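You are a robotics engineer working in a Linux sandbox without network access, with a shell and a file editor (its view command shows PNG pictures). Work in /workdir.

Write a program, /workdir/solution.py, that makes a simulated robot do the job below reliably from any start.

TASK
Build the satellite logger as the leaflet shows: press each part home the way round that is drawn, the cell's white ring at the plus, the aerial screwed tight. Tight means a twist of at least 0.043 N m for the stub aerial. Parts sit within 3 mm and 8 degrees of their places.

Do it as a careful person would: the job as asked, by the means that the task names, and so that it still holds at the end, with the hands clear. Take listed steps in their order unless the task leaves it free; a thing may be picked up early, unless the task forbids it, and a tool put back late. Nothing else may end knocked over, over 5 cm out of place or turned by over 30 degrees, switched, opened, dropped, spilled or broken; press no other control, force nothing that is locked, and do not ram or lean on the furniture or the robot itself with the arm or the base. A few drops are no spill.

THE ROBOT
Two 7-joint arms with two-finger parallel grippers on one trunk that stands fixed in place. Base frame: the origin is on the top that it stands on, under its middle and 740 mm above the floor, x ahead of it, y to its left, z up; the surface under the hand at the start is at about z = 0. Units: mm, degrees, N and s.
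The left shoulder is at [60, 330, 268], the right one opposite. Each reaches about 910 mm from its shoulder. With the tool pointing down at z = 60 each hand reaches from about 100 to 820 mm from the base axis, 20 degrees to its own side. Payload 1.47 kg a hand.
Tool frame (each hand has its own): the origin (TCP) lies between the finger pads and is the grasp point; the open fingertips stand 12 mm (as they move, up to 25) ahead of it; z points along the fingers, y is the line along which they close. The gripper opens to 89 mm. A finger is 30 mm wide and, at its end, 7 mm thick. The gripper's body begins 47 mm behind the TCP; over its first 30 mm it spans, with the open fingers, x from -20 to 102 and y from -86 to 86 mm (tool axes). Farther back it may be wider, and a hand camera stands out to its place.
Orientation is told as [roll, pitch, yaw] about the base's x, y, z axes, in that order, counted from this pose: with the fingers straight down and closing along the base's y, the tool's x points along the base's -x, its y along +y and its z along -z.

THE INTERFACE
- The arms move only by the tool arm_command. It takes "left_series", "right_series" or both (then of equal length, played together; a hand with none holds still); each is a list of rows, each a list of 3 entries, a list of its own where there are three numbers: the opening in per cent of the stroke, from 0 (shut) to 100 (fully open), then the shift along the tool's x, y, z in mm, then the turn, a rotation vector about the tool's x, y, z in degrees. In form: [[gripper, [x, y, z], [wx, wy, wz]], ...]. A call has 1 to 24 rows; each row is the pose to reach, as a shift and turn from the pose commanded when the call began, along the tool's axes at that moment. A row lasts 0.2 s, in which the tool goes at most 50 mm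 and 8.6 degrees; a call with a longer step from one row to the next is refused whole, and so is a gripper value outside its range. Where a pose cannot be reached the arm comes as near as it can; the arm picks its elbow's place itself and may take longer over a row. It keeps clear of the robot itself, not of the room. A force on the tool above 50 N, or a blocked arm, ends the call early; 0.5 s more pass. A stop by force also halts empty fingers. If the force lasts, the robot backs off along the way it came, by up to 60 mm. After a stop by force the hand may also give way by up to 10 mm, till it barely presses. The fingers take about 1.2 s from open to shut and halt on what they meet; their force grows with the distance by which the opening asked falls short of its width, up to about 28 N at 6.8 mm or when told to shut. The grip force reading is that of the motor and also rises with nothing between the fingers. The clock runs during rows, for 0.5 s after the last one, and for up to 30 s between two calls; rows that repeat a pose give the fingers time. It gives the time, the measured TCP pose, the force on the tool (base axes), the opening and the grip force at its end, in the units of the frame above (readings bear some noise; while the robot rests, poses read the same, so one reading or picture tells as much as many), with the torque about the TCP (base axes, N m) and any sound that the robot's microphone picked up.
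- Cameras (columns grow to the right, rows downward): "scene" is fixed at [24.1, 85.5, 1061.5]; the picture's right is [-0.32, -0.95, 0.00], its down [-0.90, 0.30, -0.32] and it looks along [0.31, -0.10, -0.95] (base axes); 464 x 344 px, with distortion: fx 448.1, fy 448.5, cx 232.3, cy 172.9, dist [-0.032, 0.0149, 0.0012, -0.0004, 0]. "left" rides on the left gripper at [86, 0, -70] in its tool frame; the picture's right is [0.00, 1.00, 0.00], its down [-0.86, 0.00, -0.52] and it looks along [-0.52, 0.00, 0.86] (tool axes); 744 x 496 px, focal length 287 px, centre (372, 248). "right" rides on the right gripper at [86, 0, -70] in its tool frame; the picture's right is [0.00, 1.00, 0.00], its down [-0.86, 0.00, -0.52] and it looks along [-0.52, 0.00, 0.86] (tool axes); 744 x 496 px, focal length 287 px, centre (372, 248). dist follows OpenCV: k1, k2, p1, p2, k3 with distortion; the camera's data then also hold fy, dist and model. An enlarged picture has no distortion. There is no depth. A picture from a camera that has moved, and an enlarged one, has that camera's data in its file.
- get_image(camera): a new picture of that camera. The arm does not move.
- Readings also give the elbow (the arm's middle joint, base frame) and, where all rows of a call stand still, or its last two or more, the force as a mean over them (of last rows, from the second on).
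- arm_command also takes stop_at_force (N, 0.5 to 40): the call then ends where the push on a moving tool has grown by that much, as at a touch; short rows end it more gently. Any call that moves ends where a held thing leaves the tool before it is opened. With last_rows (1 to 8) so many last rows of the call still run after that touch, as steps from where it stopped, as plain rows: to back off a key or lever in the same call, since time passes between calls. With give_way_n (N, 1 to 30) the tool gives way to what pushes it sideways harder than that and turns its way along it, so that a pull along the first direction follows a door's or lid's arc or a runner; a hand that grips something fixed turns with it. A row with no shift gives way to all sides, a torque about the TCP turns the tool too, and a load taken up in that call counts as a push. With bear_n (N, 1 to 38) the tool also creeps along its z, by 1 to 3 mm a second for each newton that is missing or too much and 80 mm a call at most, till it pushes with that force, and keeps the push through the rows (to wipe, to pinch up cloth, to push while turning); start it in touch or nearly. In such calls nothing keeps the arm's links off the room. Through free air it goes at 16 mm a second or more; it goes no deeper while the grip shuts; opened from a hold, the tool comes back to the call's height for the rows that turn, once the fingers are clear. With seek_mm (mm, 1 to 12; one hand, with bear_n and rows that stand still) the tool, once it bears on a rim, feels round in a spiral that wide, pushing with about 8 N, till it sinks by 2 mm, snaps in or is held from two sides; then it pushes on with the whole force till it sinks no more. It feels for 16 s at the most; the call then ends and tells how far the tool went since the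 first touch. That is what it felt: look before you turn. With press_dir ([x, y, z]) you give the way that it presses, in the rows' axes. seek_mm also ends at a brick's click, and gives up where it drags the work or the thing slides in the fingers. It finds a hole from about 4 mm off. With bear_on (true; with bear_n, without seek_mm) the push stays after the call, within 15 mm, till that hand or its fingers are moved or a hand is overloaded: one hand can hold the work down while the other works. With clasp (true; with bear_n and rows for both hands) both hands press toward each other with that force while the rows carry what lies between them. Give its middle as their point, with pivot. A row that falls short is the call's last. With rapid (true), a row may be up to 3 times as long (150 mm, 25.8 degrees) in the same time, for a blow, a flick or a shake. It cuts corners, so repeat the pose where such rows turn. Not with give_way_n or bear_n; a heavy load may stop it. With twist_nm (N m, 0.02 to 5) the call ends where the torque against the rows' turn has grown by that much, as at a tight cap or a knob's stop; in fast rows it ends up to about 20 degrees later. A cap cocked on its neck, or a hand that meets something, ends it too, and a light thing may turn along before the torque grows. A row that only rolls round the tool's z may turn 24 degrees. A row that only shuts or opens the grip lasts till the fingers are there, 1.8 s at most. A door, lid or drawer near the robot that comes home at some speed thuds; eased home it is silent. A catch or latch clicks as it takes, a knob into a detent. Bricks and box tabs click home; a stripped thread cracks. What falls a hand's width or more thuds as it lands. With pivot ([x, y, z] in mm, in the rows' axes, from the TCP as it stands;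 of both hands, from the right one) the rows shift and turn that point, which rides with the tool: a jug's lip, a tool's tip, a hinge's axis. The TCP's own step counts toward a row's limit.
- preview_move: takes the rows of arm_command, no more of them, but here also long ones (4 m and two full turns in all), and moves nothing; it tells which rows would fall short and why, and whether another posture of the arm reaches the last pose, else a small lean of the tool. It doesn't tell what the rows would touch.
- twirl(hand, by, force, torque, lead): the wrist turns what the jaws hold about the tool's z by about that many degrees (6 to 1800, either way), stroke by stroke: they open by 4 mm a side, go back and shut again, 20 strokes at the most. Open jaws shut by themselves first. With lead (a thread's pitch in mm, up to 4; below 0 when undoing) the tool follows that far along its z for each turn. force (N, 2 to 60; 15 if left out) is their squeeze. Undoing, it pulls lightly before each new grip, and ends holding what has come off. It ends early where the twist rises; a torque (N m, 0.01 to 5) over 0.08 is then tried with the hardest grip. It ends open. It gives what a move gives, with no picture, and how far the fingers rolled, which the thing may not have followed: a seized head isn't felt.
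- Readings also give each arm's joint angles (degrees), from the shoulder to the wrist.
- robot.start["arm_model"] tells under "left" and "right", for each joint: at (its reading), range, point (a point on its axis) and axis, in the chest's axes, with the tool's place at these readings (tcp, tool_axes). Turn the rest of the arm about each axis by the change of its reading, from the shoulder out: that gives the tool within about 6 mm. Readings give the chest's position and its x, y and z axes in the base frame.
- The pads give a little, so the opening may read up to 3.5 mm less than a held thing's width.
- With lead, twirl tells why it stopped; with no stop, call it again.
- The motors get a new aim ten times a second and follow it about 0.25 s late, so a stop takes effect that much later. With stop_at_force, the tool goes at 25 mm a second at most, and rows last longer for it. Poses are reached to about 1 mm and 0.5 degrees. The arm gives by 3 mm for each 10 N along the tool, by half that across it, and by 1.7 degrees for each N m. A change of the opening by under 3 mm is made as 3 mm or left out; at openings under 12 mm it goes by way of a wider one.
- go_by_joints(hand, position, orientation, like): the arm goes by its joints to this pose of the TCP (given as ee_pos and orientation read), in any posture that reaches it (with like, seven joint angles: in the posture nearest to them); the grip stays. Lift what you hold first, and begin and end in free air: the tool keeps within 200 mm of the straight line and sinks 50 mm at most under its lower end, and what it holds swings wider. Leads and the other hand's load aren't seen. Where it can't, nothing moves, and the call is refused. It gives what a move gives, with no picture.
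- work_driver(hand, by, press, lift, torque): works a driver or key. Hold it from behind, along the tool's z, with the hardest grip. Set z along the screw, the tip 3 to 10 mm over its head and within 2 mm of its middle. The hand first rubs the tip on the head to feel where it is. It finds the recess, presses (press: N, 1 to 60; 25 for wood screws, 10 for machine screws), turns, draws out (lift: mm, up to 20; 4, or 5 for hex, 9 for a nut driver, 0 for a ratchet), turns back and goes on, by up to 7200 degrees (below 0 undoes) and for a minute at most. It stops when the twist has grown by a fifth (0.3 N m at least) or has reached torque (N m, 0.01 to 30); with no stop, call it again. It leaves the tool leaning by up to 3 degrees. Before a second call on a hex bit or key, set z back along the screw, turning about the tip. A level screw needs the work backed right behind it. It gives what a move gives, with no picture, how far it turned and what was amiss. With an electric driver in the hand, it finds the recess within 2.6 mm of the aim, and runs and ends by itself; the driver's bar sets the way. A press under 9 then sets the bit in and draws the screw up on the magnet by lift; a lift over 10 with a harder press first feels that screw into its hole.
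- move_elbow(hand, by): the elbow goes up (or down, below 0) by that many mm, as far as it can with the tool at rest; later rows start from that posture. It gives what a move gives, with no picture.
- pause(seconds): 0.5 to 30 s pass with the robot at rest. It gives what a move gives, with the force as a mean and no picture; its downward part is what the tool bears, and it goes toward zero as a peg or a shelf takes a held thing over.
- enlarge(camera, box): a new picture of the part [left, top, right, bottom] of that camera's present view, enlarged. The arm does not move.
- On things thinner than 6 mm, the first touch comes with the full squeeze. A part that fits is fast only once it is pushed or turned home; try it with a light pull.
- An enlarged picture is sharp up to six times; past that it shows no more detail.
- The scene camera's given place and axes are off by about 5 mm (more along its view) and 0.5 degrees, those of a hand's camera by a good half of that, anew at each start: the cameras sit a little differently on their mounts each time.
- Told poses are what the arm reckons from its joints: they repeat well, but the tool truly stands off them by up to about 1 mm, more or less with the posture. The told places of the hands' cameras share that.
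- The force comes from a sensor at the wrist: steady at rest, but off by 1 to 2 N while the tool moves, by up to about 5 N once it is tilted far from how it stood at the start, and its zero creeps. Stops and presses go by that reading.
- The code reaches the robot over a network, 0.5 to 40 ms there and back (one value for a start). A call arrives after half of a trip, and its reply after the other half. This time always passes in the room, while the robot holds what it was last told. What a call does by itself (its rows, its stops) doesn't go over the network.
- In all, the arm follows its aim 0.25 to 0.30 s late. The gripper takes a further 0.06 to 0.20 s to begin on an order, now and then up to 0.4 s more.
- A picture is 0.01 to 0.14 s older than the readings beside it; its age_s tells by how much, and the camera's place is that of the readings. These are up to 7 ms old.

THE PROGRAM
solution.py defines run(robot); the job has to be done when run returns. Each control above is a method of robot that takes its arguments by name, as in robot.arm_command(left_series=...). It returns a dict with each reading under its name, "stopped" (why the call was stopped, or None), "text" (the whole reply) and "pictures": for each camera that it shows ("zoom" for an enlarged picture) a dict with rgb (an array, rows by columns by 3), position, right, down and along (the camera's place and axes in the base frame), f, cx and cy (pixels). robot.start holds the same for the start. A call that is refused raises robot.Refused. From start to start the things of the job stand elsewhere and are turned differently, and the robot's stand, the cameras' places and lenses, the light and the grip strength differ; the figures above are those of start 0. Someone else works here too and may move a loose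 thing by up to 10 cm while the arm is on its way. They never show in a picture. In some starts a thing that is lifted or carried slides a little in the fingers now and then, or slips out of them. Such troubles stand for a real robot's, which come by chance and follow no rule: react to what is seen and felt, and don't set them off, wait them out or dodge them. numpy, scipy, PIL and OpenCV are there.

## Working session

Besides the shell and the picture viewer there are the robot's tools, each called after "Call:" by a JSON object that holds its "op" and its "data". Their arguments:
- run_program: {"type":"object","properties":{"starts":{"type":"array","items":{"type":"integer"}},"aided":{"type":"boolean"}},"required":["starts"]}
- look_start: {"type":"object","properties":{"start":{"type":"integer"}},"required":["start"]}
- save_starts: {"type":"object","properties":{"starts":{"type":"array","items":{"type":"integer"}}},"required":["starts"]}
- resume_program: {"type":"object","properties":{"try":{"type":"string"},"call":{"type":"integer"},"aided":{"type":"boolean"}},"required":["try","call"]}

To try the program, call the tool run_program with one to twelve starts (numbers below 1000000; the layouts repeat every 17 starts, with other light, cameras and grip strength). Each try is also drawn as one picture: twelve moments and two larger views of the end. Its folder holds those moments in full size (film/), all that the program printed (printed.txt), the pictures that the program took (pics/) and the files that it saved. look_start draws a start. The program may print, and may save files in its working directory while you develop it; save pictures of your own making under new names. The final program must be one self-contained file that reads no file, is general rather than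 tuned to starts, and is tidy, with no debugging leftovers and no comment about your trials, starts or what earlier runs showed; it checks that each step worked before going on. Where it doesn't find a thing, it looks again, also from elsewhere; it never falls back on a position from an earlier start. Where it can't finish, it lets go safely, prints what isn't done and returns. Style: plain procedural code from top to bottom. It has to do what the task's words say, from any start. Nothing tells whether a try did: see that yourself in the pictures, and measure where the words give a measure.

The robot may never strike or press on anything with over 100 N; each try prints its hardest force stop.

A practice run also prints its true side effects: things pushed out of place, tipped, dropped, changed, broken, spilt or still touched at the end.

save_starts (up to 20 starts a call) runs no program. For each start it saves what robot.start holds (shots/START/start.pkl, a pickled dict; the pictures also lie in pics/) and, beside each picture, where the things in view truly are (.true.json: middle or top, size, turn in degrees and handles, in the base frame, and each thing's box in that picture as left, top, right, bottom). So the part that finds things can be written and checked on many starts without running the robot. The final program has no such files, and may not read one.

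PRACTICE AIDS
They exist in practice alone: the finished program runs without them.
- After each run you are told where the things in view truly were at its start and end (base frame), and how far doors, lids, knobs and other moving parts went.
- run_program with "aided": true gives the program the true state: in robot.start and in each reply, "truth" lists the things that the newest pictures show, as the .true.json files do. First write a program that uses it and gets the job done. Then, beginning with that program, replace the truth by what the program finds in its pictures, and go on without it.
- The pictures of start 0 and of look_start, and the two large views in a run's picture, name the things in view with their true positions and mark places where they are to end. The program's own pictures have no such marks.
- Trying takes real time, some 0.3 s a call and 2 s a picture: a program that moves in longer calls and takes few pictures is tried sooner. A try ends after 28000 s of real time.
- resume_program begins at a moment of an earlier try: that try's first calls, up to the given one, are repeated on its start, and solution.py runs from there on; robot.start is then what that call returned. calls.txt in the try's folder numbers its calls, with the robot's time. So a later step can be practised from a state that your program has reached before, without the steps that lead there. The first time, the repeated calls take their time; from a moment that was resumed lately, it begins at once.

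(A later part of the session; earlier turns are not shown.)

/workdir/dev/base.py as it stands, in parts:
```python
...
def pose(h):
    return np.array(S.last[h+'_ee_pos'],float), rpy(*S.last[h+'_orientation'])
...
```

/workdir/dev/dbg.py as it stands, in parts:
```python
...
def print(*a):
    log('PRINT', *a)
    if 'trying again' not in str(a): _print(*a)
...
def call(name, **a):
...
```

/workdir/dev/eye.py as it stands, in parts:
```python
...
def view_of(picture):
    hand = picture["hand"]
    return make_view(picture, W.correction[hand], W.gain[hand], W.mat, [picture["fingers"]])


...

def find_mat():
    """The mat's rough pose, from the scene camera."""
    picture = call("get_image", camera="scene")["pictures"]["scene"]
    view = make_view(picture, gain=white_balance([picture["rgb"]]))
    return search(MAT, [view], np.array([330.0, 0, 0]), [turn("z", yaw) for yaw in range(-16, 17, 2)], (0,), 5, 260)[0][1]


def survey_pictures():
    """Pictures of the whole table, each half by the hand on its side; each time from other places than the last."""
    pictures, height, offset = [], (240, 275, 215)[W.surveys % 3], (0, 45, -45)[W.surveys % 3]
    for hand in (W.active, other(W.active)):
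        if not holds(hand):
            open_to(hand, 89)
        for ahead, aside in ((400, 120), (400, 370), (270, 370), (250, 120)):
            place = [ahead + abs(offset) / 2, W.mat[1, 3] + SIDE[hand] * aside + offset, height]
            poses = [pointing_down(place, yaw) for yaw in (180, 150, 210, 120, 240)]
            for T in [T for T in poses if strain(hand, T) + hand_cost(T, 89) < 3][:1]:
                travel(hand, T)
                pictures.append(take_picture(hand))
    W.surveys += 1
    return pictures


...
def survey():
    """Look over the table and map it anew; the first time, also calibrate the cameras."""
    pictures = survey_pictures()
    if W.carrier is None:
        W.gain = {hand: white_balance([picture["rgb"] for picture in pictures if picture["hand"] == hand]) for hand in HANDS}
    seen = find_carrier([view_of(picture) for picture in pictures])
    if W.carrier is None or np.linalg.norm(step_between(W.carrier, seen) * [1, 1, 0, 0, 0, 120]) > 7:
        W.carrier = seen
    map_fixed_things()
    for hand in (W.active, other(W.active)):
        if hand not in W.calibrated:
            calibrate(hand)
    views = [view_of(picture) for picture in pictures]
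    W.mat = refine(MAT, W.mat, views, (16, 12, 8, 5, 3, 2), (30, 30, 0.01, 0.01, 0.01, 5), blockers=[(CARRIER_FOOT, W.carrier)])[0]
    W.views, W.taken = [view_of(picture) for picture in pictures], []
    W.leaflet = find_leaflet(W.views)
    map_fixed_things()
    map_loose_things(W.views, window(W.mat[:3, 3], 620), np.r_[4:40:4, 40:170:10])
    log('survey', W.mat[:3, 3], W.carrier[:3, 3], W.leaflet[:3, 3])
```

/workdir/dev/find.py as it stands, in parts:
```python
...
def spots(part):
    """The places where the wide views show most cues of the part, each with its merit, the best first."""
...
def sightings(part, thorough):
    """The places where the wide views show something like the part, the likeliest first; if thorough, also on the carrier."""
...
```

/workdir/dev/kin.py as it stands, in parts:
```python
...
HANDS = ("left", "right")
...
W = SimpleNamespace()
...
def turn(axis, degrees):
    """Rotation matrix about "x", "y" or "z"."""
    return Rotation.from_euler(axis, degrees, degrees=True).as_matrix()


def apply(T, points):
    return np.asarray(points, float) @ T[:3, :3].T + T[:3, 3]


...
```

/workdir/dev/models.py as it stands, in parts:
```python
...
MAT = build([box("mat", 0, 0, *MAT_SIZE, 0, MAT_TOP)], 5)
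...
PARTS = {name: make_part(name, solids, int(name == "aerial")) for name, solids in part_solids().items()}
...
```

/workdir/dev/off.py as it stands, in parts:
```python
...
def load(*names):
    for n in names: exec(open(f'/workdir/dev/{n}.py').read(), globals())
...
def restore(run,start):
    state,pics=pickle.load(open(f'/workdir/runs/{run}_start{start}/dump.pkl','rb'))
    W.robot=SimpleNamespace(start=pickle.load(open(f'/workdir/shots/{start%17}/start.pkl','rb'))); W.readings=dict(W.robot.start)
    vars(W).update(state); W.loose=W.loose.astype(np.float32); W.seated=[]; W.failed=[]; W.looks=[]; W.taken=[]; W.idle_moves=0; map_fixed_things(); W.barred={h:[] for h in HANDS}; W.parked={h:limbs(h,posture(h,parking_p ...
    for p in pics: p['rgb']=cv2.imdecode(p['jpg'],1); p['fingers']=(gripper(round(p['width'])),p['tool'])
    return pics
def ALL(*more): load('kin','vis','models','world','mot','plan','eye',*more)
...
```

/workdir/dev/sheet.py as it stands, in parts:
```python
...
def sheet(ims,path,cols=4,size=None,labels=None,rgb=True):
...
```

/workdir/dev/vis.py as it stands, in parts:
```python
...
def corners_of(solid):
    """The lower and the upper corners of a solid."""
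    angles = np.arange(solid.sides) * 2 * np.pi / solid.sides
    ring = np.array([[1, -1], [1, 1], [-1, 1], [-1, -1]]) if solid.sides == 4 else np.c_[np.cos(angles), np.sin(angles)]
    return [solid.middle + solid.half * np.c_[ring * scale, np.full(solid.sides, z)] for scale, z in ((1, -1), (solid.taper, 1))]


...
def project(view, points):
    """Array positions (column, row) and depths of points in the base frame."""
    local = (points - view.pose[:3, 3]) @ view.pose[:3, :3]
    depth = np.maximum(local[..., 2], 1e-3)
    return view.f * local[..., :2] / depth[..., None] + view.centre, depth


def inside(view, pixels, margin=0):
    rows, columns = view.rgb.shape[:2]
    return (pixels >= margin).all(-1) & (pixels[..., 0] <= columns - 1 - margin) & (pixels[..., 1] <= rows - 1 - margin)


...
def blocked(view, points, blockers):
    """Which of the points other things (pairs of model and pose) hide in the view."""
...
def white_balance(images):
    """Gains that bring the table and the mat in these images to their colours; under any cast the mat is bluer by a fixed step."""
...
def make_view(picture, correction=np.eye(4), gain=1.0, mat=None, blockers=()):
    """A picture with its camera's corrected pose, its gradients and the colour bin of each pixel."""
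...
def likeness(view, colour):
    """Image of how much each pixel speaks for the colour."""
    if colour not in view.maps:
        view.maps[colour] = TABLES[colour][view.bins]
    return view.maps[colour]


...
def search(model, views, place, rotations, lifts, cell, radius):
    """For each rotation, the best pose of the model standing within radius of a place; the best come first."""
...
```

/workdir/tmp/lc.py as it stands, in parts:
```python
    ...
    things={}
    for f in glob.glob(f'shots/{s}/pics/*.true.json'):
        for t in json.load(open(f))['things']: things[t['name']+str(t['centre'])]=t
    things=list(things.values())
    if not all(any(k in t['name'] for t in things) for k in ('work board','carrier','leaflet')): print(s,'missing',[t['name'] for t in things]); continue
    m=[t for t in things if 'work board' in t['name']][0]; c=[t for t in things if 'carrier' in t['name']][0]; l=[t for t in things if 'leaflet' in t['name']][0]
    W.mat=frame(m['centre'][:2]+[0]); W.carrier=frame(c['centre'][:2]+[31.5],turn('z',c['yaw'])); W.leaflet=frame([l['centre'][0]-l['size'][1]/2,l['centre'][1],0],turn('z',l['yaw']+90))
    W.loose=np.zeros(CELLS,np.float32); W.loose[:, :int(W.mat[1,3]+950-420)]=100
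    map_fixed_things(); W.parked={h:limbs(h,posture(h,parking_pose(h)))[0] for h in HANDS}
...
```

```bash
cd /workdir && cat dev/job.py dev/dbg.py dev/res.py dev/off.py tmp/a6.py tmp/a4.py
```

```text
# ---------------------------------------------------------------- handling a part

SLIDES = (0, 3, 6, -3)
SEARCH = ((0, 0), (0, 0), (1.3, 0), (-1.3, 0), (0, 1.3), (0, -1.3), (2.6, 0), (-2.6, 0), (0, 0))


def take_hold(part, plan):
    """Shut the fingers on the part as planned; gives its pose in the hand."""
    hand = plan.hand
    open_to(hand, plan.opening)
    travel(hand, plan.start @ plan.grasp @ frame([0, 0, -22]))
    view = look(hand, apply(plan.start, part.middle), 0.5 * part.size + 22)
    P, share = refine(part, plan.start, [view], (2, 2, 1.5, 1, 0.6), (1.5, 1.5, 0.5, 1, 1, 2), blockers=[(CUP, plan.start)] * (part.name == "aerial"))
    log('pre', sb(plan.start, P), share)
    if share < 0.38:
        raise Trouble("it no longer lies where it was")
    W.failed += [P @ plan.grasp, P @ plan.grasp @ FLIP]
    settle(hand, P @ plan.grasp @ frame([0, 0, -7]))
    move(hand, P @ plan.grasp, stride=3, stop_at_force=8)
    log('at', sb(P @ plan.grasp, tool(hand)), st(hand))
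    if step_between(tool(hand), P @ plan.grasp)[2] > 2:
        raise Trouble("the fingers met something")
    open_to(hand, 0)
    log('shut', st(hand), plan.size)
    if not -3.5 < width(hand) - plan.size < 2:
        open_to(hand, plan.opening)
        raise Trouble("the fingers did not close on it")
    del W.failed[-2:]
    held = np.linalg.inv(tool(hand)) @ P
    held[1, 3] -= apply(held, part.grip.middle)[1]
    return held


def lift(hand):
    if shift(hand, 25 * UP, stride=10) or not holds(hand):
        raise Trouble("it did not come up")


def measure_held(hand, part, held, view, slides=(0,)):
    """The part's pose in the hand as the view shows it. One view shows depth badly, so only the given slides are tried."""
    slender, T, results = part.name == "aerial", tool(hand), []
    freedom = (2, 0.5, 0.05, 0.3, 0.3, 0.5) if slender else (2, 0.5, 0.05, 1.5, 1.5, 1.5)
    for aside, down, swing_by in product((0, -3, 3), slides, (0,) if slender else (0, -8, 8, -16, 16)):
        middle = frame(apply(held, part.middle))
        start = T @ frame([aside, 0, down]) @ middle @ frame(rotation=turn("y", swing_by)) @ np.linalg.inv(middle) @ held
        P, share = refine(part, start, [view], (2.5, 2, 1.5, 1, 0.6, 0.6), freedom, T[:3, :3])
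        results.append((share - 0.02 * abs(down) - 0.008 * abs(swing_by) - 0.01 * difference(part, P, T @ held), share, np.linalg.inv(T) @ P))
    _, share, measured = max(results, key=lambda result: result[0])
    log('held', sb(np.eye(4), measured @ np.linalg.inv(held)), 'mid', apply(measured, part.middle) - apply(held, part.middle), share, 'plain', results[0][1])
    if not holds(hand) or share < (0.15 if slender else 0.3):
        raise Trouble("it is not in the hand as it should be")
    return measured


def lower_to_touch(hand, depth):
    """Lower the hand in small steps until what it holds rests on something."""
    zero = force(hand)
    for _ in range(int(depth / 0.8)):
        if shift(hand, -0.8 * UP) or (force(hand) - zero)[2] > 1.2:
            return


def set_down(part, plan, held):
    hand = plan.hand
    travel(hand, shifted(plan.goal @ np.linalg.inv(held), 16 * UP))
    held = measure_held(hand, part, held, look(hand, apply(tool(hand) @ held, part.middle), 0.5 * part.size + 22), SLIDES)
    settle(hand, shifted(plan.goal @ np.linalg.inv(held), 2.5 * UP))
    lower_to_touch(hand, 7)
    log('down', sb(plan.goal, tool(hand) @ held), st(hand))
    W.last_seen = apply(tool(hand) @ held, part.middle)
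    open_to(hand, 2 * np.abs(apply(held, part.hull)[:, 1]).max() + 8)
    move(hand, tool(hand) @ frame([0, 0, -25]))


def press(hand, aim, limit, rim=np.inf):
    """Push straight down over a point, giving way sideways, until something snaps or the push has reached the limit (N).

    A hard stop above the height rim ends the push early. Gives the height of the first touch.
    """
    zero, asked, touch = force(hand), tool(hand)[:3, 3], None
    inward = unit(np.array([60, 330 * SIDE[hand]]) - aim[:2])
    for _ in range(24):
        load, here = force(hand) - zero, tool(hand)[:3, 3]
        touch = here[2] + load[2] / 30 if touch is None and load[2] > 2 else touch
        if W.snapped or load[2] > limit - 2 or here[2] < aim[2] - 4 or (load[2] > 12 and here[2] > max(rim, touch - 0.8)):
            break
        down = min(3.0 if touch is None else 2.2, (limit - load[2]) / 2.4)
        sideways = 0.6 * (aim[:2] - here[:2]) if touch is None else (load[:2] + down * inward) / 6
        stopped = command(hand, [np.r_[np.r_[sideways, -down] @ tool(hand)[:3, :3], 0, 0, 0]])["stopped"]
        asked = tool(hand)[:3, 3] if stopped else asked + np.r_[sideways, -down]
        log('  press', np.round(tool(hand)[:3, 3] - aim, 1), np.round(force(hand) - zero, 1))
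        if stopped:
            break
    shift(hand, 0.85 * (tool(hand)[:3, 3] - asked), stride=6)
    log('  eased', np.round(tool(hand)[:3, 3] - aim, 1), np.round(force(hand) - zero, 1))
    return touch


def gap_at_seat(hand, part, seat):
    """How far the part stands above its seat, as the hand's camera shows it; infinite if it is not in the seat."""
    goal = W.carrier @ seat
    view = look(hand, apply(goal, part.middle), 50)
    sight_carrier(view, [(part, goal), (part, shifted(goal, 5 * UP))])
    goal = W.carrier @ seat
    P, share = max((refine(part, shifted(goal, lift * UP), [view], (2, 1.5, 1, 0.6, 0.6), (0.4, 0.4, 4, 2, 2, 2)) for lift in (0, 2.5, 5, 7.5)),
                   key=lambda result: result[1])
    log('gap', sb(goal, P), share)
    return P[2, 3] - goal[2, 3] if share > (0.2 if part.name == "aerial" else 0.4) else np.inf


def enter(part, plan, held, seat, entry):
    """Bring the part over its seat and push it in, at least so far that it stays there.

    Where it stands up on the rim, that tells how far it reaches out of the hand; it is then aimed anew.
    """
    hand, local, slides = plan.hand, np.linalg.inv(W.carrier) @ plan.goal, SLIDES
    travel(hand, shifted(W.carrier @ local @ np.linalg.inv(held), (entry + 12) * UP))
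    for offset in SEARCH:
        view = look(hand, apply(W.carrier @ local, part.middle * (part.name != "aerial")) + 8 * UP, 50)
        held = measure_held(hand, part, held, view, slides)
        if not sight_carrier(view, [(part, tool(hand) @ held)]):
            survey()
            travel(hand, shifted(W.carrier @ local @ np.linalg.inv(held), (entry + 12) * UP))
            continue
        home = W.carrier @ local @ np.linalg.inv(held) @ frame([*offset, 0])
        settle(hand, shifted(home, (entry + 6) * UP))
        W.snapped = False
        touch = press(hand, home[:3, 3], 11 if part.name == "aerial" else 30, home[2, 3] + entry - 3)
        left, early = tool(hand)[2, 3] - home[2, 3], np.nan if touch is None else touch - home[2, 3] - entry
        log('enter', part.name, offset, 'early', early, 'left', left, W.snapped)
        if W.snapped or left < entry - 3.5 + np.clip(early, 0, 1):
            return
        if early > -2 and left > entry + early - 1:
            held, slides = frame([0, 0, early]) @ held, (0,)
        shift(hand, 12 * UP)
    raise Trouble("it would not go into its seat")


def screw_tight(hand):
    """Twirl the aerial down its thread, then turn on by degrees; tells whether the wrist felt well over the twist asked for."""
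    for _ in range(5):
        log('before twirl', joints(hand))
        stopped = call("twirl", hand=hand, by=720, force=15, torque=0.06, lead=0.7)["stopped"]
        W.opening[hand] = width(hand)
        log('twirl', st(hand), joints(hand))
        if stopped:
            zero, twists = np.array(W.readings[hand + "_wrist_torque"]), [0, 0]
            open_to(hand, 0)
            while len(twists) < 10 and np.mean(twists[-2:]) < 0.075:
                command(hand, [[0, 0, 0, 0, 0, np.radians(3)]])
                twists.append((zero - W.readings[hand + "_wrist_torque"]) @ tool(hand)[:3, 2])
            log('twists', np.array(twists))
            if np.mean(twists[-2:]) > 0.06:
                return True
    return False


def press_from_above(hand, part, seat):
    """Push the part home with the tips of the shut fingers."""
    goal = W.carrier @ seat
    T = frame([*goal[:2, 3], apply(goal, part.hull)[:, 2].max() + fingertip(0)], tool(hand)[:3, :3])
    move(hand, shifted(T, 22 * UP))
    open_to(hand, 0)
    settle(hand, shifted(T, 9 * UP))
    press(hand, T[:3, 3], 45)
    shift(hand, 15 * UP)
    open_to(hand, 45)


def make_fast(part, plan, seat):
    """Screw the part tight or push it home in its seat, let go of it, and see that it sits there."""
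    hand = plan.hand
    fast = screw_tight(hand) if part.name == "aerial" else W.snapped
    open_to(hand, plan.size + 6)
    W.last_seen = apply(W.carrier @ seat, part.middle)
    shift(hand, 22 * UP)
    if not fast and part.name != "aerial":
        press_from_above(hand, part, seat)
    gap = gap_at_seat(hand, part, seat)
    if not (fast and gap < 2.5 if part.name == "aerial" else W.snapped or gap < 1.2):
        raise Trouble("it does not sit home")


def let_go(hand):
    """Get the hand clear after a mishap; what it still holds is laid on a bare place."""
    if holds(hand):
        shift(hand, 25 * UP)
        for place, yaw in product(free_places(tool(hand)[:3, 3]), (0, 45, -45, 90, -90)):
            T = frame(place + 75 * UP, turn("z", yaw) @ tool(hand)[:3, :3])
            if strain(hand, T) + hand_cost(shifted(T, -40 * UP), width(hand) + 8) < 4:
                travel(hand, T)
                shift(hand, -65 * UP, stride=3, stop_at_force=6)
                break
    W.last_seen = tool(hand)[:3, 3] if W.opening[hand] == 0 else W.last_seen
    open_to(hand, max(W.opening[hand], width(hand) + 8))
    move(hand, tool(hand) @ frame([0, 0, -25]))


def mount(part, seat, entry):
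    """Find a part, turn it upright if need be, and make it fast in its seat."""
    W.last_seen, W.failed, W.looks, W.idle_moves, W.barred = None, [], [], 0, {hand: [] for hand in HANDS}
    for _ in range(16):
        try:
            P = find(part, W.last_seen)
            W.last_seen, W.snapped = apply(P, part.middle), False
            plan = choose_plan(part, P, W.carrier @ seat)
            log('plan', part.name, plan.hand, 'direct' if plan.direct else 'staged', plan.cost, 'to tilt', angle_between(plan.goal[2, :3], seat[2, :3]), plan.goal[:3, 3])
            held = take_hold(part, plan)
            if not plan.direct:
                lift(plan.hand)
                set_down(part, plan, held)
                W.idle_moves = (W.idle_moves + 1) * plan.idle
                continue
            if difference(part, P, shifted(W.carrier @ seat, 1.5 * UP)) > 3.5:
                lift(plan.hand)
                enter(part, plan, held, seat, entry)
            make_fast(part, plan, seat)
            W.seated.append((part, seat))
            map_fixed_things()
            return
        except (Trouble, W.robot.Refused) as trouble:
            print(f"{part.name}: {trouble}; trying again")
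            log('trouble', st(W.active))
            let_go(W.active)
    raise Lost("all attempts failed")


def get_ready(robot):
    W.robot, W.readings, W.active, W.snapped = robot, dict(robot.start), "left", False
    W.opening, W.correction = {hand: 88.8 for hand in HANDS}, {hand: np.eye(4) for hand in HANDS}
    W.carrier, W.seated, W.calibrated, W.surveys, W.barred = None, [], [], 0, {hand: [] for hand in HANDS}
    W.mat = find_mat()
    W.leaflet, W.loose = W.mat @ frame([160, 0, 0]), np.zeros(CELLS, np.float32)
    map_fixed_things()
    W.parked = {hand: limbs(hand, posture(hand, parking_pose(hand))) for hand in HANDS}
    park("right")
    survey()


def run(robot):
    try:
        get_ready(robot)
        for name, seat, entry in STEPS[len(W.seated):]:
            mount(PARTS[name], seat, entry)
            log('DONE', name)
        park(W.active)
    except (Lost, Trouble, robot.Refused) as reason:
        print(f"Stopped: {reason}. Not done:", ", ".join(name for name, _, _ in STEPS[len(W.seated):]))
    finally:
        dump()
import pickle, time
np.set_printoptions(suppress=True, precision=2, linewidth=200)
NCALL = [0]
PICS = []
def log(*a):
    _print('[%d %.0f]' % (NCALL[0], W.readings.get('t', 0)), *[np.round(x, 2) if isinstance(x, (float, np.floating)) else x for x in a], flush=True, file=LOG)
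_print = print
LOG = open('log.txt', 'w')
def print(*a):
    log('PRINT', *a)
    if 'trying again' not in str(a): _print(*a)
def st(h): return 'p %s f %s tq %s w %.1f' % (np.round(tool(h)[:3, 3], 1), np.round(force(h), 1), W.readings[h + '_wrist_torque'], width(h))
def sb(A, B): return np.round(step_between(A, B) * [1, 1, 1, 57.3, 57.3, 57.3], 1)
def extra(r): return ' | '.join(l for l in r['text'].split('\n') if not l.startswith(('left_', 'right_', 'chest', 't:', 'stops so far', 'left joints', 'right joints')))
_call = call
TRUTH = {}
def call(name, **a):
    try: r = _call(name, **a)
    except W.robot.Refused as e:
        log('   REFUSED', name, str(e)[:400], {k: np.round(v, 0) for k, v in a.items() if k in ('position', 'like')}, joints(a.get('hand', W.active)))
        raise
    NCALL[0] += 1
    e = extra(r) if 'pictures' not in r or not r['pictures'] else ''
    if e or r.get('stopped'): log('   !', name, str(r.get('stopped'))[:110], e[:200] if not r.get('stopped') else '')
    for t in r.get('truth') or []: TRUTH[t['name'] + (str(int(t['centre'][0] > 340)) if 'terminal' in t['name'] else '')] = t
    return r
_take = take_picture
def take_picture(hand, point=None, radius=None):
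    p = _take(hand, point, radius)
    PICS.append(dict({k: v for k, v in p.items() if k not in ('fingers', 'rgb')}, tool=tool(hand), width=width(hand), call=NCALL[0], point=point,
                     jpg=cv2.imencode('.png', p['rgb'])[1]))
    return p
def dump():
    state = {k: v for k, v in vars(W).items() if k in ('mat', 'carrier', 'leaflet', 'correction', 'gain', 'active', 'opening')}
    state['seated'] = [(p.name, s) for p, s in W.seated]
    state['loose'] = getattr(W, 'loose', np.zeros(1)).astype(np.uint8)
    pickle.dump((state, PICS), open('dump.pkl', 'wb'))

def restore_state(robot):
    W.robot, W.readings, W.snapped = robot, dict(robot.start), False
    vars(W).update(STATE); W.loose = np.zeros(CELLS, np.float32); W.failed, W.looks, W.taken = [], [], []
    W.seated = [(PARTS[n], s) for n, s, _ in STEPS[:DONE]]
    W.calibrated, W.surveys = list(HANDS), 0
    W.opening = {h: width(h) for h in HANDS}
    W.active = min(HANDS, key=lambda h: -np.linalg.norm(tool(h)[:3, 3] - parking_pose(h)[:3, 3]))
    map_fixed_things()
    W.barred = {h: [] for h in HANDS}; W.parked = {h: limbs(h, posture(h, parking_pose(h))) for h in HANDS}

def get_ready(robot):
    restore_state(robot)
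    survey()
import sys; sys.path.insert(0,'/workdir/dev')
import numpy as np, cv2
import pickle, time
from scipy.spatial import ConvexHull
from sheet import sheet, rect, gam
np.set_printoptions(suppress=True, precision=2, linewidth=170)
def load(*names):
    for n in names: exec(open(f'/workdir/dev/{n}.py').read(), globals())
def cam(view): return dict(position=view.pose[:3,3], right=view.pose[:3,0], down=view.pose[:3,1], along=view.pose[:3,2], f=view.f, cx=view.centre[0], cy=view.centre[1], rgb=view.rgb)
def overlay(model,T,view,reach=0.5,crop=None,g=0.7,blockers=()):
    im=gam(view.rgb,g).copy(); f=edge_offsets(model,T,view,reach,list(blockers))
    s=1
    if crop:
        c,d=project(view,T[:3,3]+T[:3,:3]@model.hull.mean(0)); r=crop*view.f/d; s=200/r
        M=np.array([[s,0,200-s*c[0]],[0,s,200-s*c[1]]]); im=cv2.warpAffine(im,M,(400,400),flags=cv2.INTER_CUBIC)
    if f:
        px=project(view,f.points)[0]
        if crop: px=px*s+M[:,2]
        for p,o,w in zip(px,f.offsets,f.weights):
            cv2.circle(im,(int(p[0]*16),int(p[1]*16)),16,(0,255,0) if w>0.4 and abs(o)<0.2 else (255,0,0),-1,cv2.LINE_AA,4)
    return im
def fit_dims(solids, obs, spacing, reach, free, stiff=0.5, drift=0.4, blockers=()):
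    """obs: list of [T, views, drift]; free: dict solid index -> string of which among 'xywdlh' may change"""
    model=build(solids,spacing); P=6*len(solids); H=np.eye(P)/stiff**2; g=np.zeros(P)
    mask=np.array([c in free.get(i,'') for i in range(len(solids)) for c in 'xywdlh'])
    res=[]
    for ob in obs:
        T,views=ob[0],ob[1]; n=6+3*len(views); rows=[];o=[];w=[]
        if len(ob)<3: ob.append(np.zeros((len(views),3)))
        for k,v in enumerate(views):
            f=edge_offsets(model,shifted(T,ob[2][k]),v,reach,list(blockers))
            if not f: continue
            B=np.zeros((len(f.offsets),n+P)); B[:,:3]=f.normals; B[:,3:6]=np.cross(f.points-T[:3,3],f.normals); B[:,6+3*k:9+3*k]=f.normals
            nl=f.normals@T[:3,:3]
            for r,(e,m) in enumerate(zip(f.edges,nl)):
                i=int(e[12])//2; s=solids[i]; a=(e[:3]-s.middle)/s.half
                B[r,n+6*i:n+6*i+6]=[m[0],m[1],m[0]*a[0]/2,m[1]*a[1]/2,m[2]*(1-a[2])/2,m[2]*(1+a[2])/2]
                if s.half[2]<0.3: B[r,n+6*i+4:n+6*i+6]=[0,m[2]]
                if s.sides>4: B[r,n+6*i+2]+=B[r,n+6*i+3]; B[r,n+6*i+3]=0
            rows.append(B);o.append(f.offsets);w.append(f.weights)
        if not rows: continue
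        B=np.vstack(rows); B[:,n:]*=mask; o=np.concatenate(o); w=np.concatenate(w)/(1+(o/(0.45*reach))**2)**2/0.3**2
        A=(B.T*w)@B; b=(B.T*w)@o
        A[:n,:n]+=np.diag(np.r_[[1e-3]*6,[1/drift**2 if len(views)>1 else 1e6]*(n-6)]); b[6:n]-=ob[2].ravel()/drift**2
        Ai=np.linalg.inv(A[:n,:n]); H+=A[n:,n:]-A[n:,:n]@Ai@A[:n,n:]; g+=b[n:]-A[n:,:n]@Ai@b[:n]
        res.append((ob,Ai,A[:n,n:],b[:n]))
    d=np.linalg.solve(H,g)
    for ob,Ai,C,b in res:
        st=Ai@(b-C@d); ob[0]=moved(ob[0],st,np.eye(3)); ob[2]=ob[2]+st[6:].reshape(-1,3)
    for s,e in zip(solids,d.reshape(-1,6)):
        if s.half[2]<0.3: e[4]=e[5]
        if s.sides>4: e[3]=e[2]
        s.middle=s.middle+[e[0],e[1],(e[4]+e[5])/2]; s.half=s.half+[e[2]/2,e[3]/2,(e[5]-e[4])/2]
    return np.abs(d).max()
def show(solids,idx=None):
    for i,s in enumerate(solids):
        if idx is None or i in idx: print(i,s.colour,'rod' if s.sides>4 else 'box',np.round([s.middle[0],s.middle[1],2*s.half[0],2*s.half[1],s.middle[2]-s.half[2],s.middle[2]+s.half[2]],2))
def restore(run,start):
    state,pics=pickle.load(open(f'/workdir/runs/{run}_start{start}/dump.pkl','rb'))
    W.robot=SimpleNamespace(start=pickle.load(open(f'/workdir/shots/{start%17}/start.pkl','rb'))); W.readings=dict(W.robot.start)
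    vars(W).update(state); W.loose=W.loose.astype(np.float32); W.seated=[]; W.failed=[]; W.looks=[]; W.taken=[]; W.idle_moves=0; map_fixed_things(); W.barred={h:[] for h in HANDS}; W.parked={h:limbs(h,posture(h,parking_pose(h))) for h in HANDS}
    for p in pics: p['rgb']=cv2.imdecode(p['jpg'],1); p['fingers']=(gripper(round(p['width'])),p['tool'])
    return pics
def ALL(*more): load('kin','vis','models','world','mot','plan','eye',*more)
def heat(area=None):
    area=area or np.s_[230:830,int(W.mat[1,3]+950-620):int(W.mat[1,3]+950+560)]
    return cv2.applyColorMap((np.sqrt(np.maximum(W.loose,W.fixed*(W.fixed>8))[area]/170).clip(0,1)*255).astype(np.uint8)[::-1,::-1],cv2.COLORMAP_TURBO)[...,::-1]
exec(open('dev/off.py').read()); ALL('find')
import json,glob
ims=[];G=[]
for s in list(range(20))+list(range(100,140)):
    st=pickle.load(open(f'shots/{s}/start.pkl','rb')); P=st['pictures']
    g={c:white_balance([P[c]['rgb']]) for c in P}
    view = make_view(P['scene'], gain=g['scene'])
    sc,T=search(MAT, [view], np.array([330.0, 0, 0]), [turn("z", yaw) for yaw in range(-16, 17, 2)], (0,), 5, 260)[0]
    tr=json.load(open(f'shots/{s}/pics/000_scene.true.json')); tr=tr if isinstance(tr,list) else tr.get('things',tr)
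    m=[t for t in tr if 'work board' in t['name']][0]; c=m.get('centre',m.get('middle'))
    err=T[:2,3]-c[:2]
    ex=[(c_,np.round(v,2)) for c_,v in g.items() if abs(np.log(v[0]/v[2]))>0.25 or v[1]>1.6 or v[1]<0.85]
    G+=[(s,c_,*v) for c_,v in g.items()]
    if ex or np.abs(err).max()>15 or sc<40000: print(s,round(sc),err.round(),ex)
pickle.dump(G,open('tmp/gains.pkl','wb'))
for run,s in (('026',19),('031',20),('031',17)):
    pics=restore(run,s); print(s,[white_balance([p['rgb'] for p in pics[:8] if p['hand']==h]) for h in HANDS],W.gain)
exec(open('dev/off.py').read()); ALL('find')
pics=restore('026',19)
W.views=[view_of(p) for p in pics[:8]]
part=PARTS['receiver']; model=part; ims=[]
print(W.gain)
for place in ([194,369,0.],[196,323,0.],[179,352,0.],[94,166,0.]):
    place=np.array(place); views=nearest_views(W.views, place + 10 * UP, 3)
    r=search(model.rough, views, place, rotations(part,30), (0, 6), 2, min(0.7 * part.size, 26))
    for sc,T in r[:3]:
        T, share = refine(model.rough, polish(model.rough, T, views, (2, 2, 2, 10, 10, 10), 4), views, (3, 2.5, 2), (2, 2, 2, 6, 6, 6))
        print(place,round(sc),apply(T,part.middle),round(angle_between(T[:3,2],UP)),round(share,2),round(colour_share(model.rough,T,views),2))
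views=nearest_views(W.views,np.array([179,352,8.]),3)
for v in views[:2]:
    c=tuple(map(float,project(v,np.array([179,352,8.]))[0]))
    for im in (v.balanced,)+tuple(((likeness(v,k)+1)*127).astype(np.uint8) for k in ('cream','black','floor')):
        ims.append(cv2.resize(cv2.getRectSubPix(im,(100,100),c),(250,250)))
sheet(ims,'tmp/o.png')
```

```bash
cd /workdir && python3 - <<'E'
import re
s=open('tmp/a6.py').read()
s=s.replace("""    tr=json.load(open(f'shots/{s}/pics/000_scene.true.json')); tr=tr if isinstance(tr,list) else tr.get('things',tr)
    m=[t for t in tr if 'work board' in t['name']][0]; c=m.get('centre',m.get('middle'))
""","""    tr=[]
    for f in glob.glob(f'shots/{s}/pics/*.true.json'):
        t=json.load(open(f)); tr+=t if isinstance(t,list) else t.get('things',t)
    ms=[t for t in tr if 'work board' in t['name']]
    if ms: m=ms[0]; c=m.get('centre',m.get('middle')); LAY[s%17]=c
    else: c=LAY.get(s%17,[0,0]); print(s,'no board in truth')
""").replace("ims=[];G=[]","ims=[];G=[];LAY={}")
open('tmp/a6.py','w').write(s)
E
time python3 tmp/a6.py
```

```text
7 no board in truth
7 88270 [ 340. -185.] []
16 34432 [  7. -12.] []
19 109073 [-3. -2.] [('left', array([0.9 , 1.12, 1.3 ]))]
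100 33896 [  2. -12.] []
108 26028 [-13.   8.] []
109 no board in truth
109 89013 [ 340. -170.] []
113 no board in truth
113 29501 [-8. -2.] []
116 no board in truth
117 100246 [17. 13.] []
118 25102 [  2. -12.] []
126 no board in truth
126 85740 [ 350. -155.] []
133 31176 [  7. -62.] []
134 40877 [ 2. 28.] []
19 [array([0.87, 1.08, 1.25]), array([1.13, 1.13, 1.14])] {'left': array([1.11, 1.17, 1.16]), 'right': array([1.15, 1.16, 1.16])}
20 [array([1.24, 1.23, 1.23]), array([1.24, 1.16, 1.14])] {'left': array([1.24, 1.23, 1.23]), 'right': array([1.25, 1.18, 1.15])}
17 [array([1.26, 1.34, 1.45]), array([1.09, 1.14, 1.23])] {'left': array([1.22, 1.29, 1.39]), 'right': array([1.11, 1.16, 1.24])}
real	0m11.323s
user	0m10.682s
sys	0m1.048s
```

```bash
cd /workdir && cat > tmp/a7.py <<'E'
exec(open('dev/off.py').read()); ALL('find')
ims=[]
for s in (133,134,16,108,117,113):
    st=pickle.load(open(f'shots/{s}/start.pkl','rb')); P=st['pictures']
    g=white_balance([P['scene']['rgb']])
    view = make_view(P['scene'], gain=g)
    sc,T=search(MAT, [view], np.array([330.0, 0, 0]), [turn("z", yaw) for yaw in range(-16, 17, 2)], (0,), 5, 260)[0]
    im=view.balanced.copy(); px=project(view,apply(T,corners_of(MAT.solids[0])[1]))[0]
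    cv2.polylines(im,[px.astype(np.int32)],True,(255,0,0),1)
    ims+= [im, np.dstack([((likeness(view,'mat')+1)*127).astype(np.uint8)]*3)]
    print(s,g,sc,T[:3,3])
cv2.imwrite('tmp/o.png',np.vstack([np.hstack(ims[i:i+4]) for i in range(0,12,4)])[...,::-1])
E
python3 tmp/a7.py
```

```text
133 [1.12 1.12 1.08] 31176.18703891275 [ 345. -230.    0.]
134 [0.99 0.97 0.97] 40876.71285921775 [340.  60.   0.]
16 [1.24 1.21 1.17] 34432.10838287287 [345.  20.   0.]
108 [1.22 1.22 1.27] 26028.085657467946 [325.  40.   0.]
117 [1.03 1.08 1.12] 100246.16656700407 [355.  45.   0.]
113 [1.13 1.19 1.29] 29500.57605695991 [330. -70.   0.]
```

View /workdir/tmp/o.png

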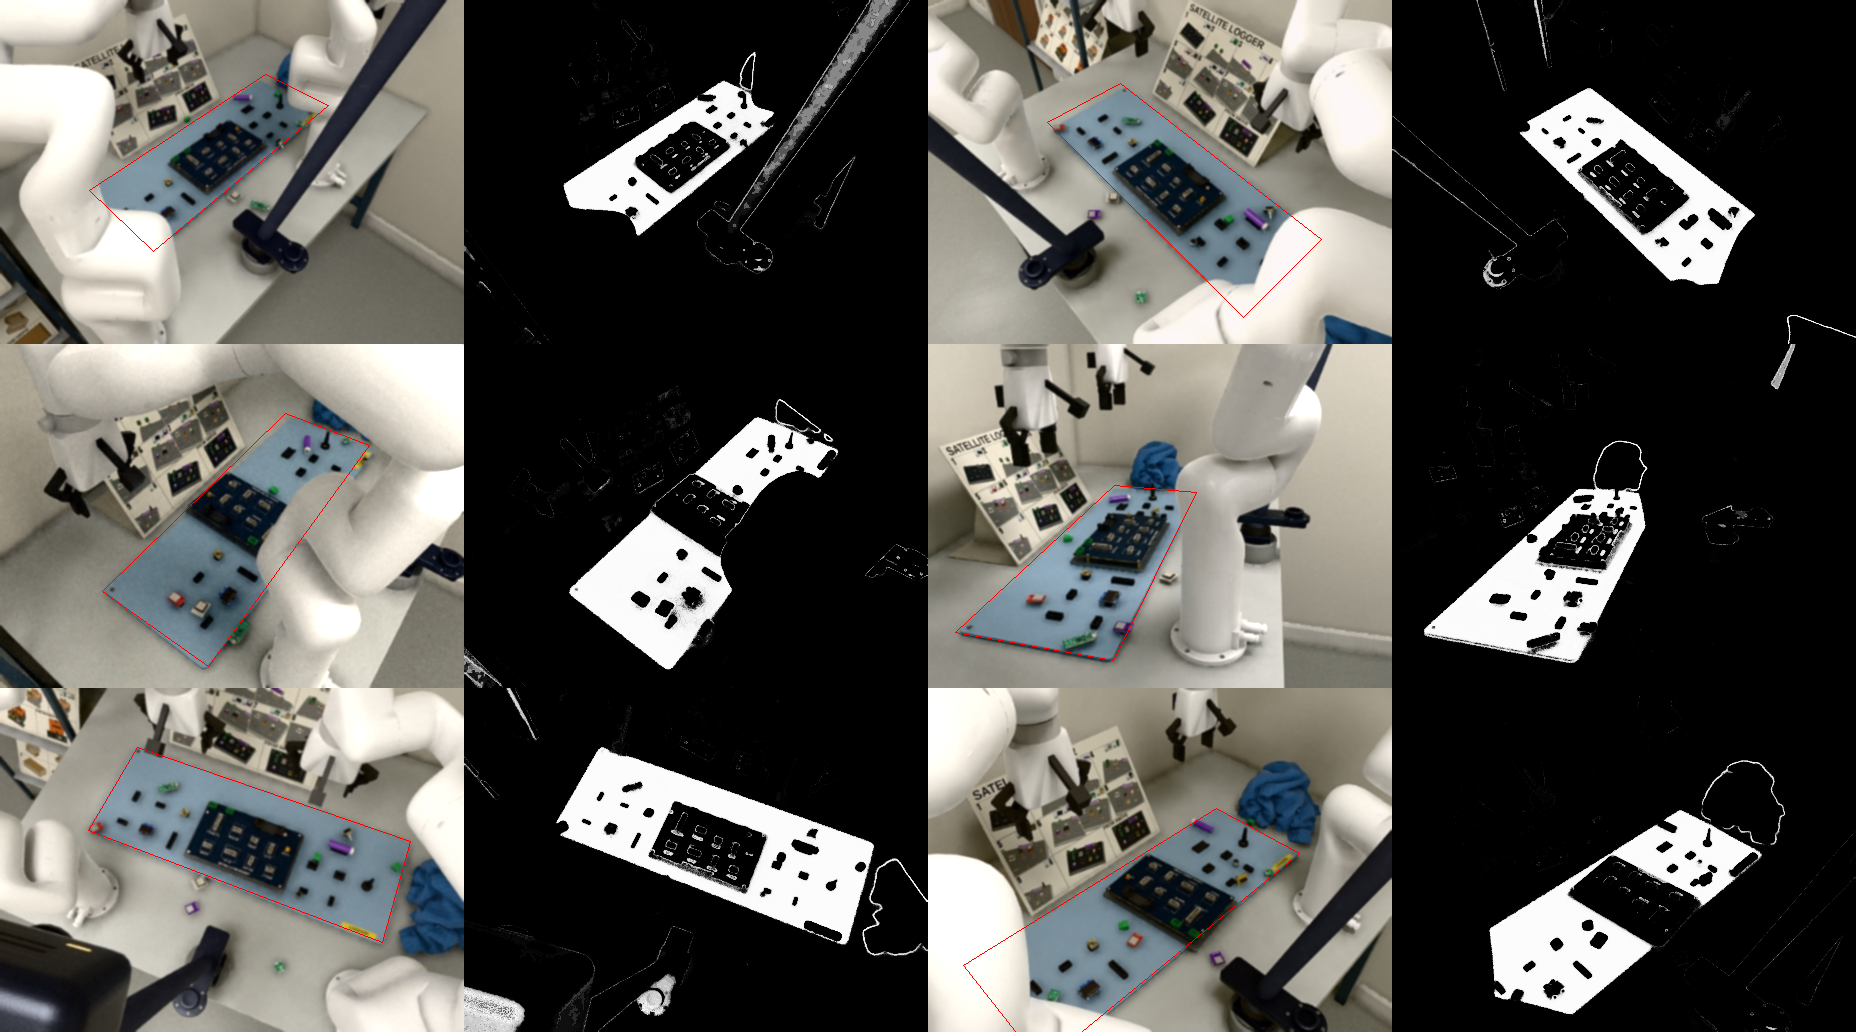

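```bash
cd /workdir && python3 - <<'E'
s=open('dev/eye.py').read()
old=s[s.index('def find_mat():'):s.index('def survey_pictures')]
new='''def find_mat(views):
    """The mat's rough pose. What is not blue counts little against it, since an arm may stand in between."""
    for view in views:
        view.maps["mat"] = likeness(view, "mat").clip(-0.15)
    return search(MAT, views, np.array([330.0, 0, 0]), [turn("z", yaw) for yaw in range(-16, 17, 2)], (0,), 5, 260)[0][1]


'''
s=s.replace(old,new)
s=s.replace('''if picture["hand"] == hand]) for hand in HANDS}
''','''if picture["hand"] == hand]) for hand in HANDS}
        W.mat = find_mat([view_of(picture) for picture in pictures])
''')
open('dev/eye.py','w').write(s)
s=open('dev/job.py').read()
s=s.replace('''    W.mat = find_mat()
''','''    scene = call("get_image", camera="scene")["pictures"]["scene"]
    W.mat = find_mat([make_view(scene, gain=white_balance([scene["rgb"]]))])
''')
open('dev/job.py','w').write(s)
E
cat > tmp/a6.py <<'E'
exec(open('dev/off.py').read()); ALL('find')
import json,glob
R={}
for s in list(range(20))+list(range(100,140)):
    st=pickle.load(open(f'shots/{s}/start.pkl','rb')); P=st['pictures']
    T=find_mat([make_view(P['scene'], gain=white_balance([P['scene']['rgb']]))])
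    R.setdefault(s%17,[]).append((s,*T[:2,3].round().astype(int),int(round(np.degrees(np.arctan2(T[1,0],T[0,0]))))))
for k in R: print(k,[tuple(map(int,r)) for r in R[k]])
for run,s in (('026',19),('031',20),('031',17),('031',18)):
    pics=restore(run,s); W.gain={h:white_balance([p['rgb'] for p in pics[:8] if p['hand']==h]) for h in HANDS}
    t=time.time(); T=find_mat([view_of(p) for p in pics[:8]]); print(s,T[:3,3],T[1,0],W.mat[:3,3],W.mat[1,0],time.time()-t)
E
python3 tmp/a6.py
```

```text
0 [(0, 335, -60, 0), (17, 340, -60, 0), (102, 340, -60, 0), (119, 340, -65, 0), (136, 335, -65, 0)]
1 [(1, 335, 40, 0), (18, 340, 40, 0), (103, 325, 25, 0), (120, 340, 30, 0), (137, 340, 25, 0)]
2 [(2, 340, 30, 0), (19, 335, 30, 0), (104, 345, 20, 0), (121, 345, 30, 0), (138, 340, 40, 0)]
3 [(3, 345, -70, 0), (105, 345, -70, 0), (122, 340, -70, 0), (139, 340, -60, 0)]
4 [(4, 345, -65, 0), (106, 335, -70, 0), (123, 325, -65, -2)]
5 [(5, 330, -75, 0), (107, 330, -65, 0), (124, 345, -75, 0)]
6 [(6, 325, 25, 0), (108, 330, 40, 0), (125, 325, 30, 0)]
7 [(7, 340, -185, 0), (109, 340, -170, 0), (126, 350, -155, 0)]
8 [(8, 285, 85, 0), (110, 295, 95, 0), (127, 295, 80, 0)]
9 [(9, 335, -75, 0), (111, 330, -65, 0), (128, 335, -65, 0)]
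10 [(10, 350, -30, 2), (112, 335, -25, 0), (129, 335, -20, 0)]
11 [(11, 350, -65, 0), (113, 330, -70, 0), (130, 345, -60, 0)]
12 [(12, 335, 75, 0), (114, 330, 70, 2), (131, 330, 75, 0)]
13 [(13, 285, -25, 0), (115, 290, -20, 0), (132, 290, -15, 0)]
14 [(14, 330, -175, 0), (116, 340, -165, 0), (133, 345, -230, 0)]
15 [(15, 340, 30, 0), (100, 340, 20, 0), (117, 355, 45, 0), (134, 340, 65, 0)]
16 [(16, 345, 20, 2), (101, 330, 30, 0), (118, 340, 20, 2), (135, 340, 25, 0)]
19 [335.  30.   0.] 0.0 [338.11  33.87  -0.01] -0.0019313524175061346 1.0389654636383057
20 [335. -65.   0.] 0.0 [337.76 -68.32  -0.  ] -0.0024301039195807426 0.9522428512573242
17 [335. -70.   0.] 0.0 [337.29 -66.97  -0.  ] 0.0005081559175471579 0.9278836250305176
18 [335.  30.   0.] 0.0 [336.83  32.78  -0.  ] -0.0025851223291652385 0.9178807735443115
```

```bash
cd /workdir && cat > tmp/a4.py <<'E'
exec(open('dev/off.py').read()); ALL('find')
pics=restore('026',19)
W.gain={h:white_balance([p['rgb'] for p in pics[:8] if p['hand']==h]) for h in HANDS}
W.views=[view_of(p) for p in pics[:8]]
import json,glob
tr={}
for f in glob.glob('shots/19/pics/*.true.json'):
    t=json.load(open(f))
    for x in (t if isinstance(t,list) else t.get('things',t)): tr[x['name']]=x.get('centre',x.get('middle'))
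print(tr)
for name in PARTS:
    t=time.time(); r=sightings(PARTS[name],False); print(name,np.round(r[:2]).tolist(),round(time.time()-t,1))
E
python3 tmp/a4.py
```

```text
{'carrier board': [347.0, 23.0, 29.0], 'logger controller': [86.0, 170.0, 6.0], 'logger display': [253.0, 277.0, 18.0], 'satellite receiver': [179.0, 352.0, 8.0], 'motion sensor': [333.0, 207.0, 18.0], 'memory module': [381.0, 303.0, 14.0], 'radio module': [356.0, 367.0, 14.0], 'charging module': [167.0, -316.0, 6.0], 'menu encoder': [174.0, -31.0, 8.0], 'screw terminal': [377.0, -264.0, 15.0], 'menu knob': [115.0, -252.0, 8.0], 'stub aerial': [323.0, -283.0, 36.0], 'logger cell': [394.0, -193.0, 21.0], 'leaflet': [621.0, 18.0, 133.0], 'logger work board': [338.0, 32.0, 9.0]}
terminal [[380.0, 163.0, 14.0], [377.0, -264.0, 15.0]] 5.9
cell [[394.0, -192.0, 21.0], [399.0, 305.0, 33.0]] 3.2
receiver [[179.0, 353.0, 10.0], [190.0, -31.0, 8.0]] 7.3
controller [[80.0, 175.0, 7.0], [407.0, -201.0, 26.0]] 7.4
radio [[358.0, 368.0, 15.0], [246.0, 278.0, 19.0]] 5.5
sensor [[333.0, 208.0, 19.0], [360.0, 362.0, 15.0]] 5.3
display [[254.0, 277.0, 22.0], [336.0, 347.0, 17.0]] 6.5
memory [[380.0, 304.0, 16.0], [393.0, -194.0, 19.0]] 5.8
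charger [[167.0, -315.0, 8.0], [75.0, 178.0, 7.0]] 4.8
encoder [[179.0, -29.0, 10.0], [334.0, 208.0, 16.0]] 7.4
knob [[364.0, 367.0, 14.0], [329.0, 210.0, 18.0]] 2.0
aerial [[323.0, -282.0, 34.0], [250.0, 208.0, 13.0]] 3.3
```

```bash
cd /workdir && cat > tmp/a4.py <<'E'
exec(open('dev/off.py').read()); ALL('find')
pics=restore('026',19)
W.gain={h:white_balance([p['rgb'] for p in pics[:8] if p['hand']==h]) for h in HANDS}
W.views=[view_of(p) for p in pics[:8]]
part=PARTS['knob']
print([(np.round(p).tolist(),round(float(m),2)) for p,m in spots(part)[:25]])
print(np.round(sightings(part,False)))
ims=[]; P=np.array([115,-252,8.])
for v in W.views:
    c=project(v,P)[0]
    if inside(v,c): print(v.pose[:3,3],c,blocked(v,P[None],v.blockers)); ims.append(cv2.resize(cv2.getRectSubPix(v.balanced,(120,120),tuple(map(float,c))),(360,360),interpolation=cv2.INTER_CUBIC))
sheet(ims,'tmp/o.png')
E
python3 tmp/a4.py
```

```text
[([115.0, -250.0, 0.0], 1.57), ([378.0, 302.0, 8.0], 0.53), ([394.0, -215.0, 8.0], 0.5), ([361.0, 366.0, 8.0], 0.48), ([328.0, 207.0, 8.0], 0.44), ([89.0, 174.0, 0.0], 0.37), ([118.0, 159.0, 0.0], 0.36), ([387.0, -43.0, 32.0], 0.36), ([274.0, -48.0, 32.0], 0.35), ([241.0, -69.0, 32.0], 0.34), ([332.0, -40.0, 32.0], 0.33), ([357.0, -50.0, 32.0], 0.32), ([438.0, -28.0, 32.0], 0.31), ([392.0, 112.0, 32.0], 0.31), ([317.0, 22.0, 32.0], 0.29), ([426.0, 94.0, 32.0], 0.28), ([269.0, 9.0, 32.0], 0.28), ([367.0, 24.0, 32.0], 0.26), ([329.0, -285.0, 8.0], 0.26), ([247.0, 280.0, 8.0], 0.25), ([182.0, -31.0, 0.0], 0.25), ([325.0, -213.0, 8.0], 0.25), ([325.0, -143.0, 8.0], 0.25), ([256.0, 347.0, 8.0], 0.24), ([255.0, -143.0, 8.0], 0.24)]
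[[ 364.  367.   14.]
 [ 329.  210.   18.]
 [ 396. -223.   27.]
 [ 376.  304.   27.]
 [ 100.  164.    5.]
 [ 108. -237.   16.]
 [ 248. -140.    8.]
 [ 249.  348.    7.]
 [ 183.  -29.    2.]
 [ 324. -209.    6.]
 [ 326. -277.    6.]
 [ 325. -149.   10.]
 [ 246.  278.   19.]]
[487.37 -88.17 305.33] [476.86 352.75] [False]
[ 486.88 -338.56  305.43] [316.38 352.91] [False]
[ 357.67 -338.17  305.73] [306.3  287.14] [False]
[337.26 -88.07 305.72] [498.23 274.08] [False]
[488.09 149.67 310.06] [626.94 351.1 ] [False]
[338.09 150.28 310.26] [678.83 272.23] [False]
```

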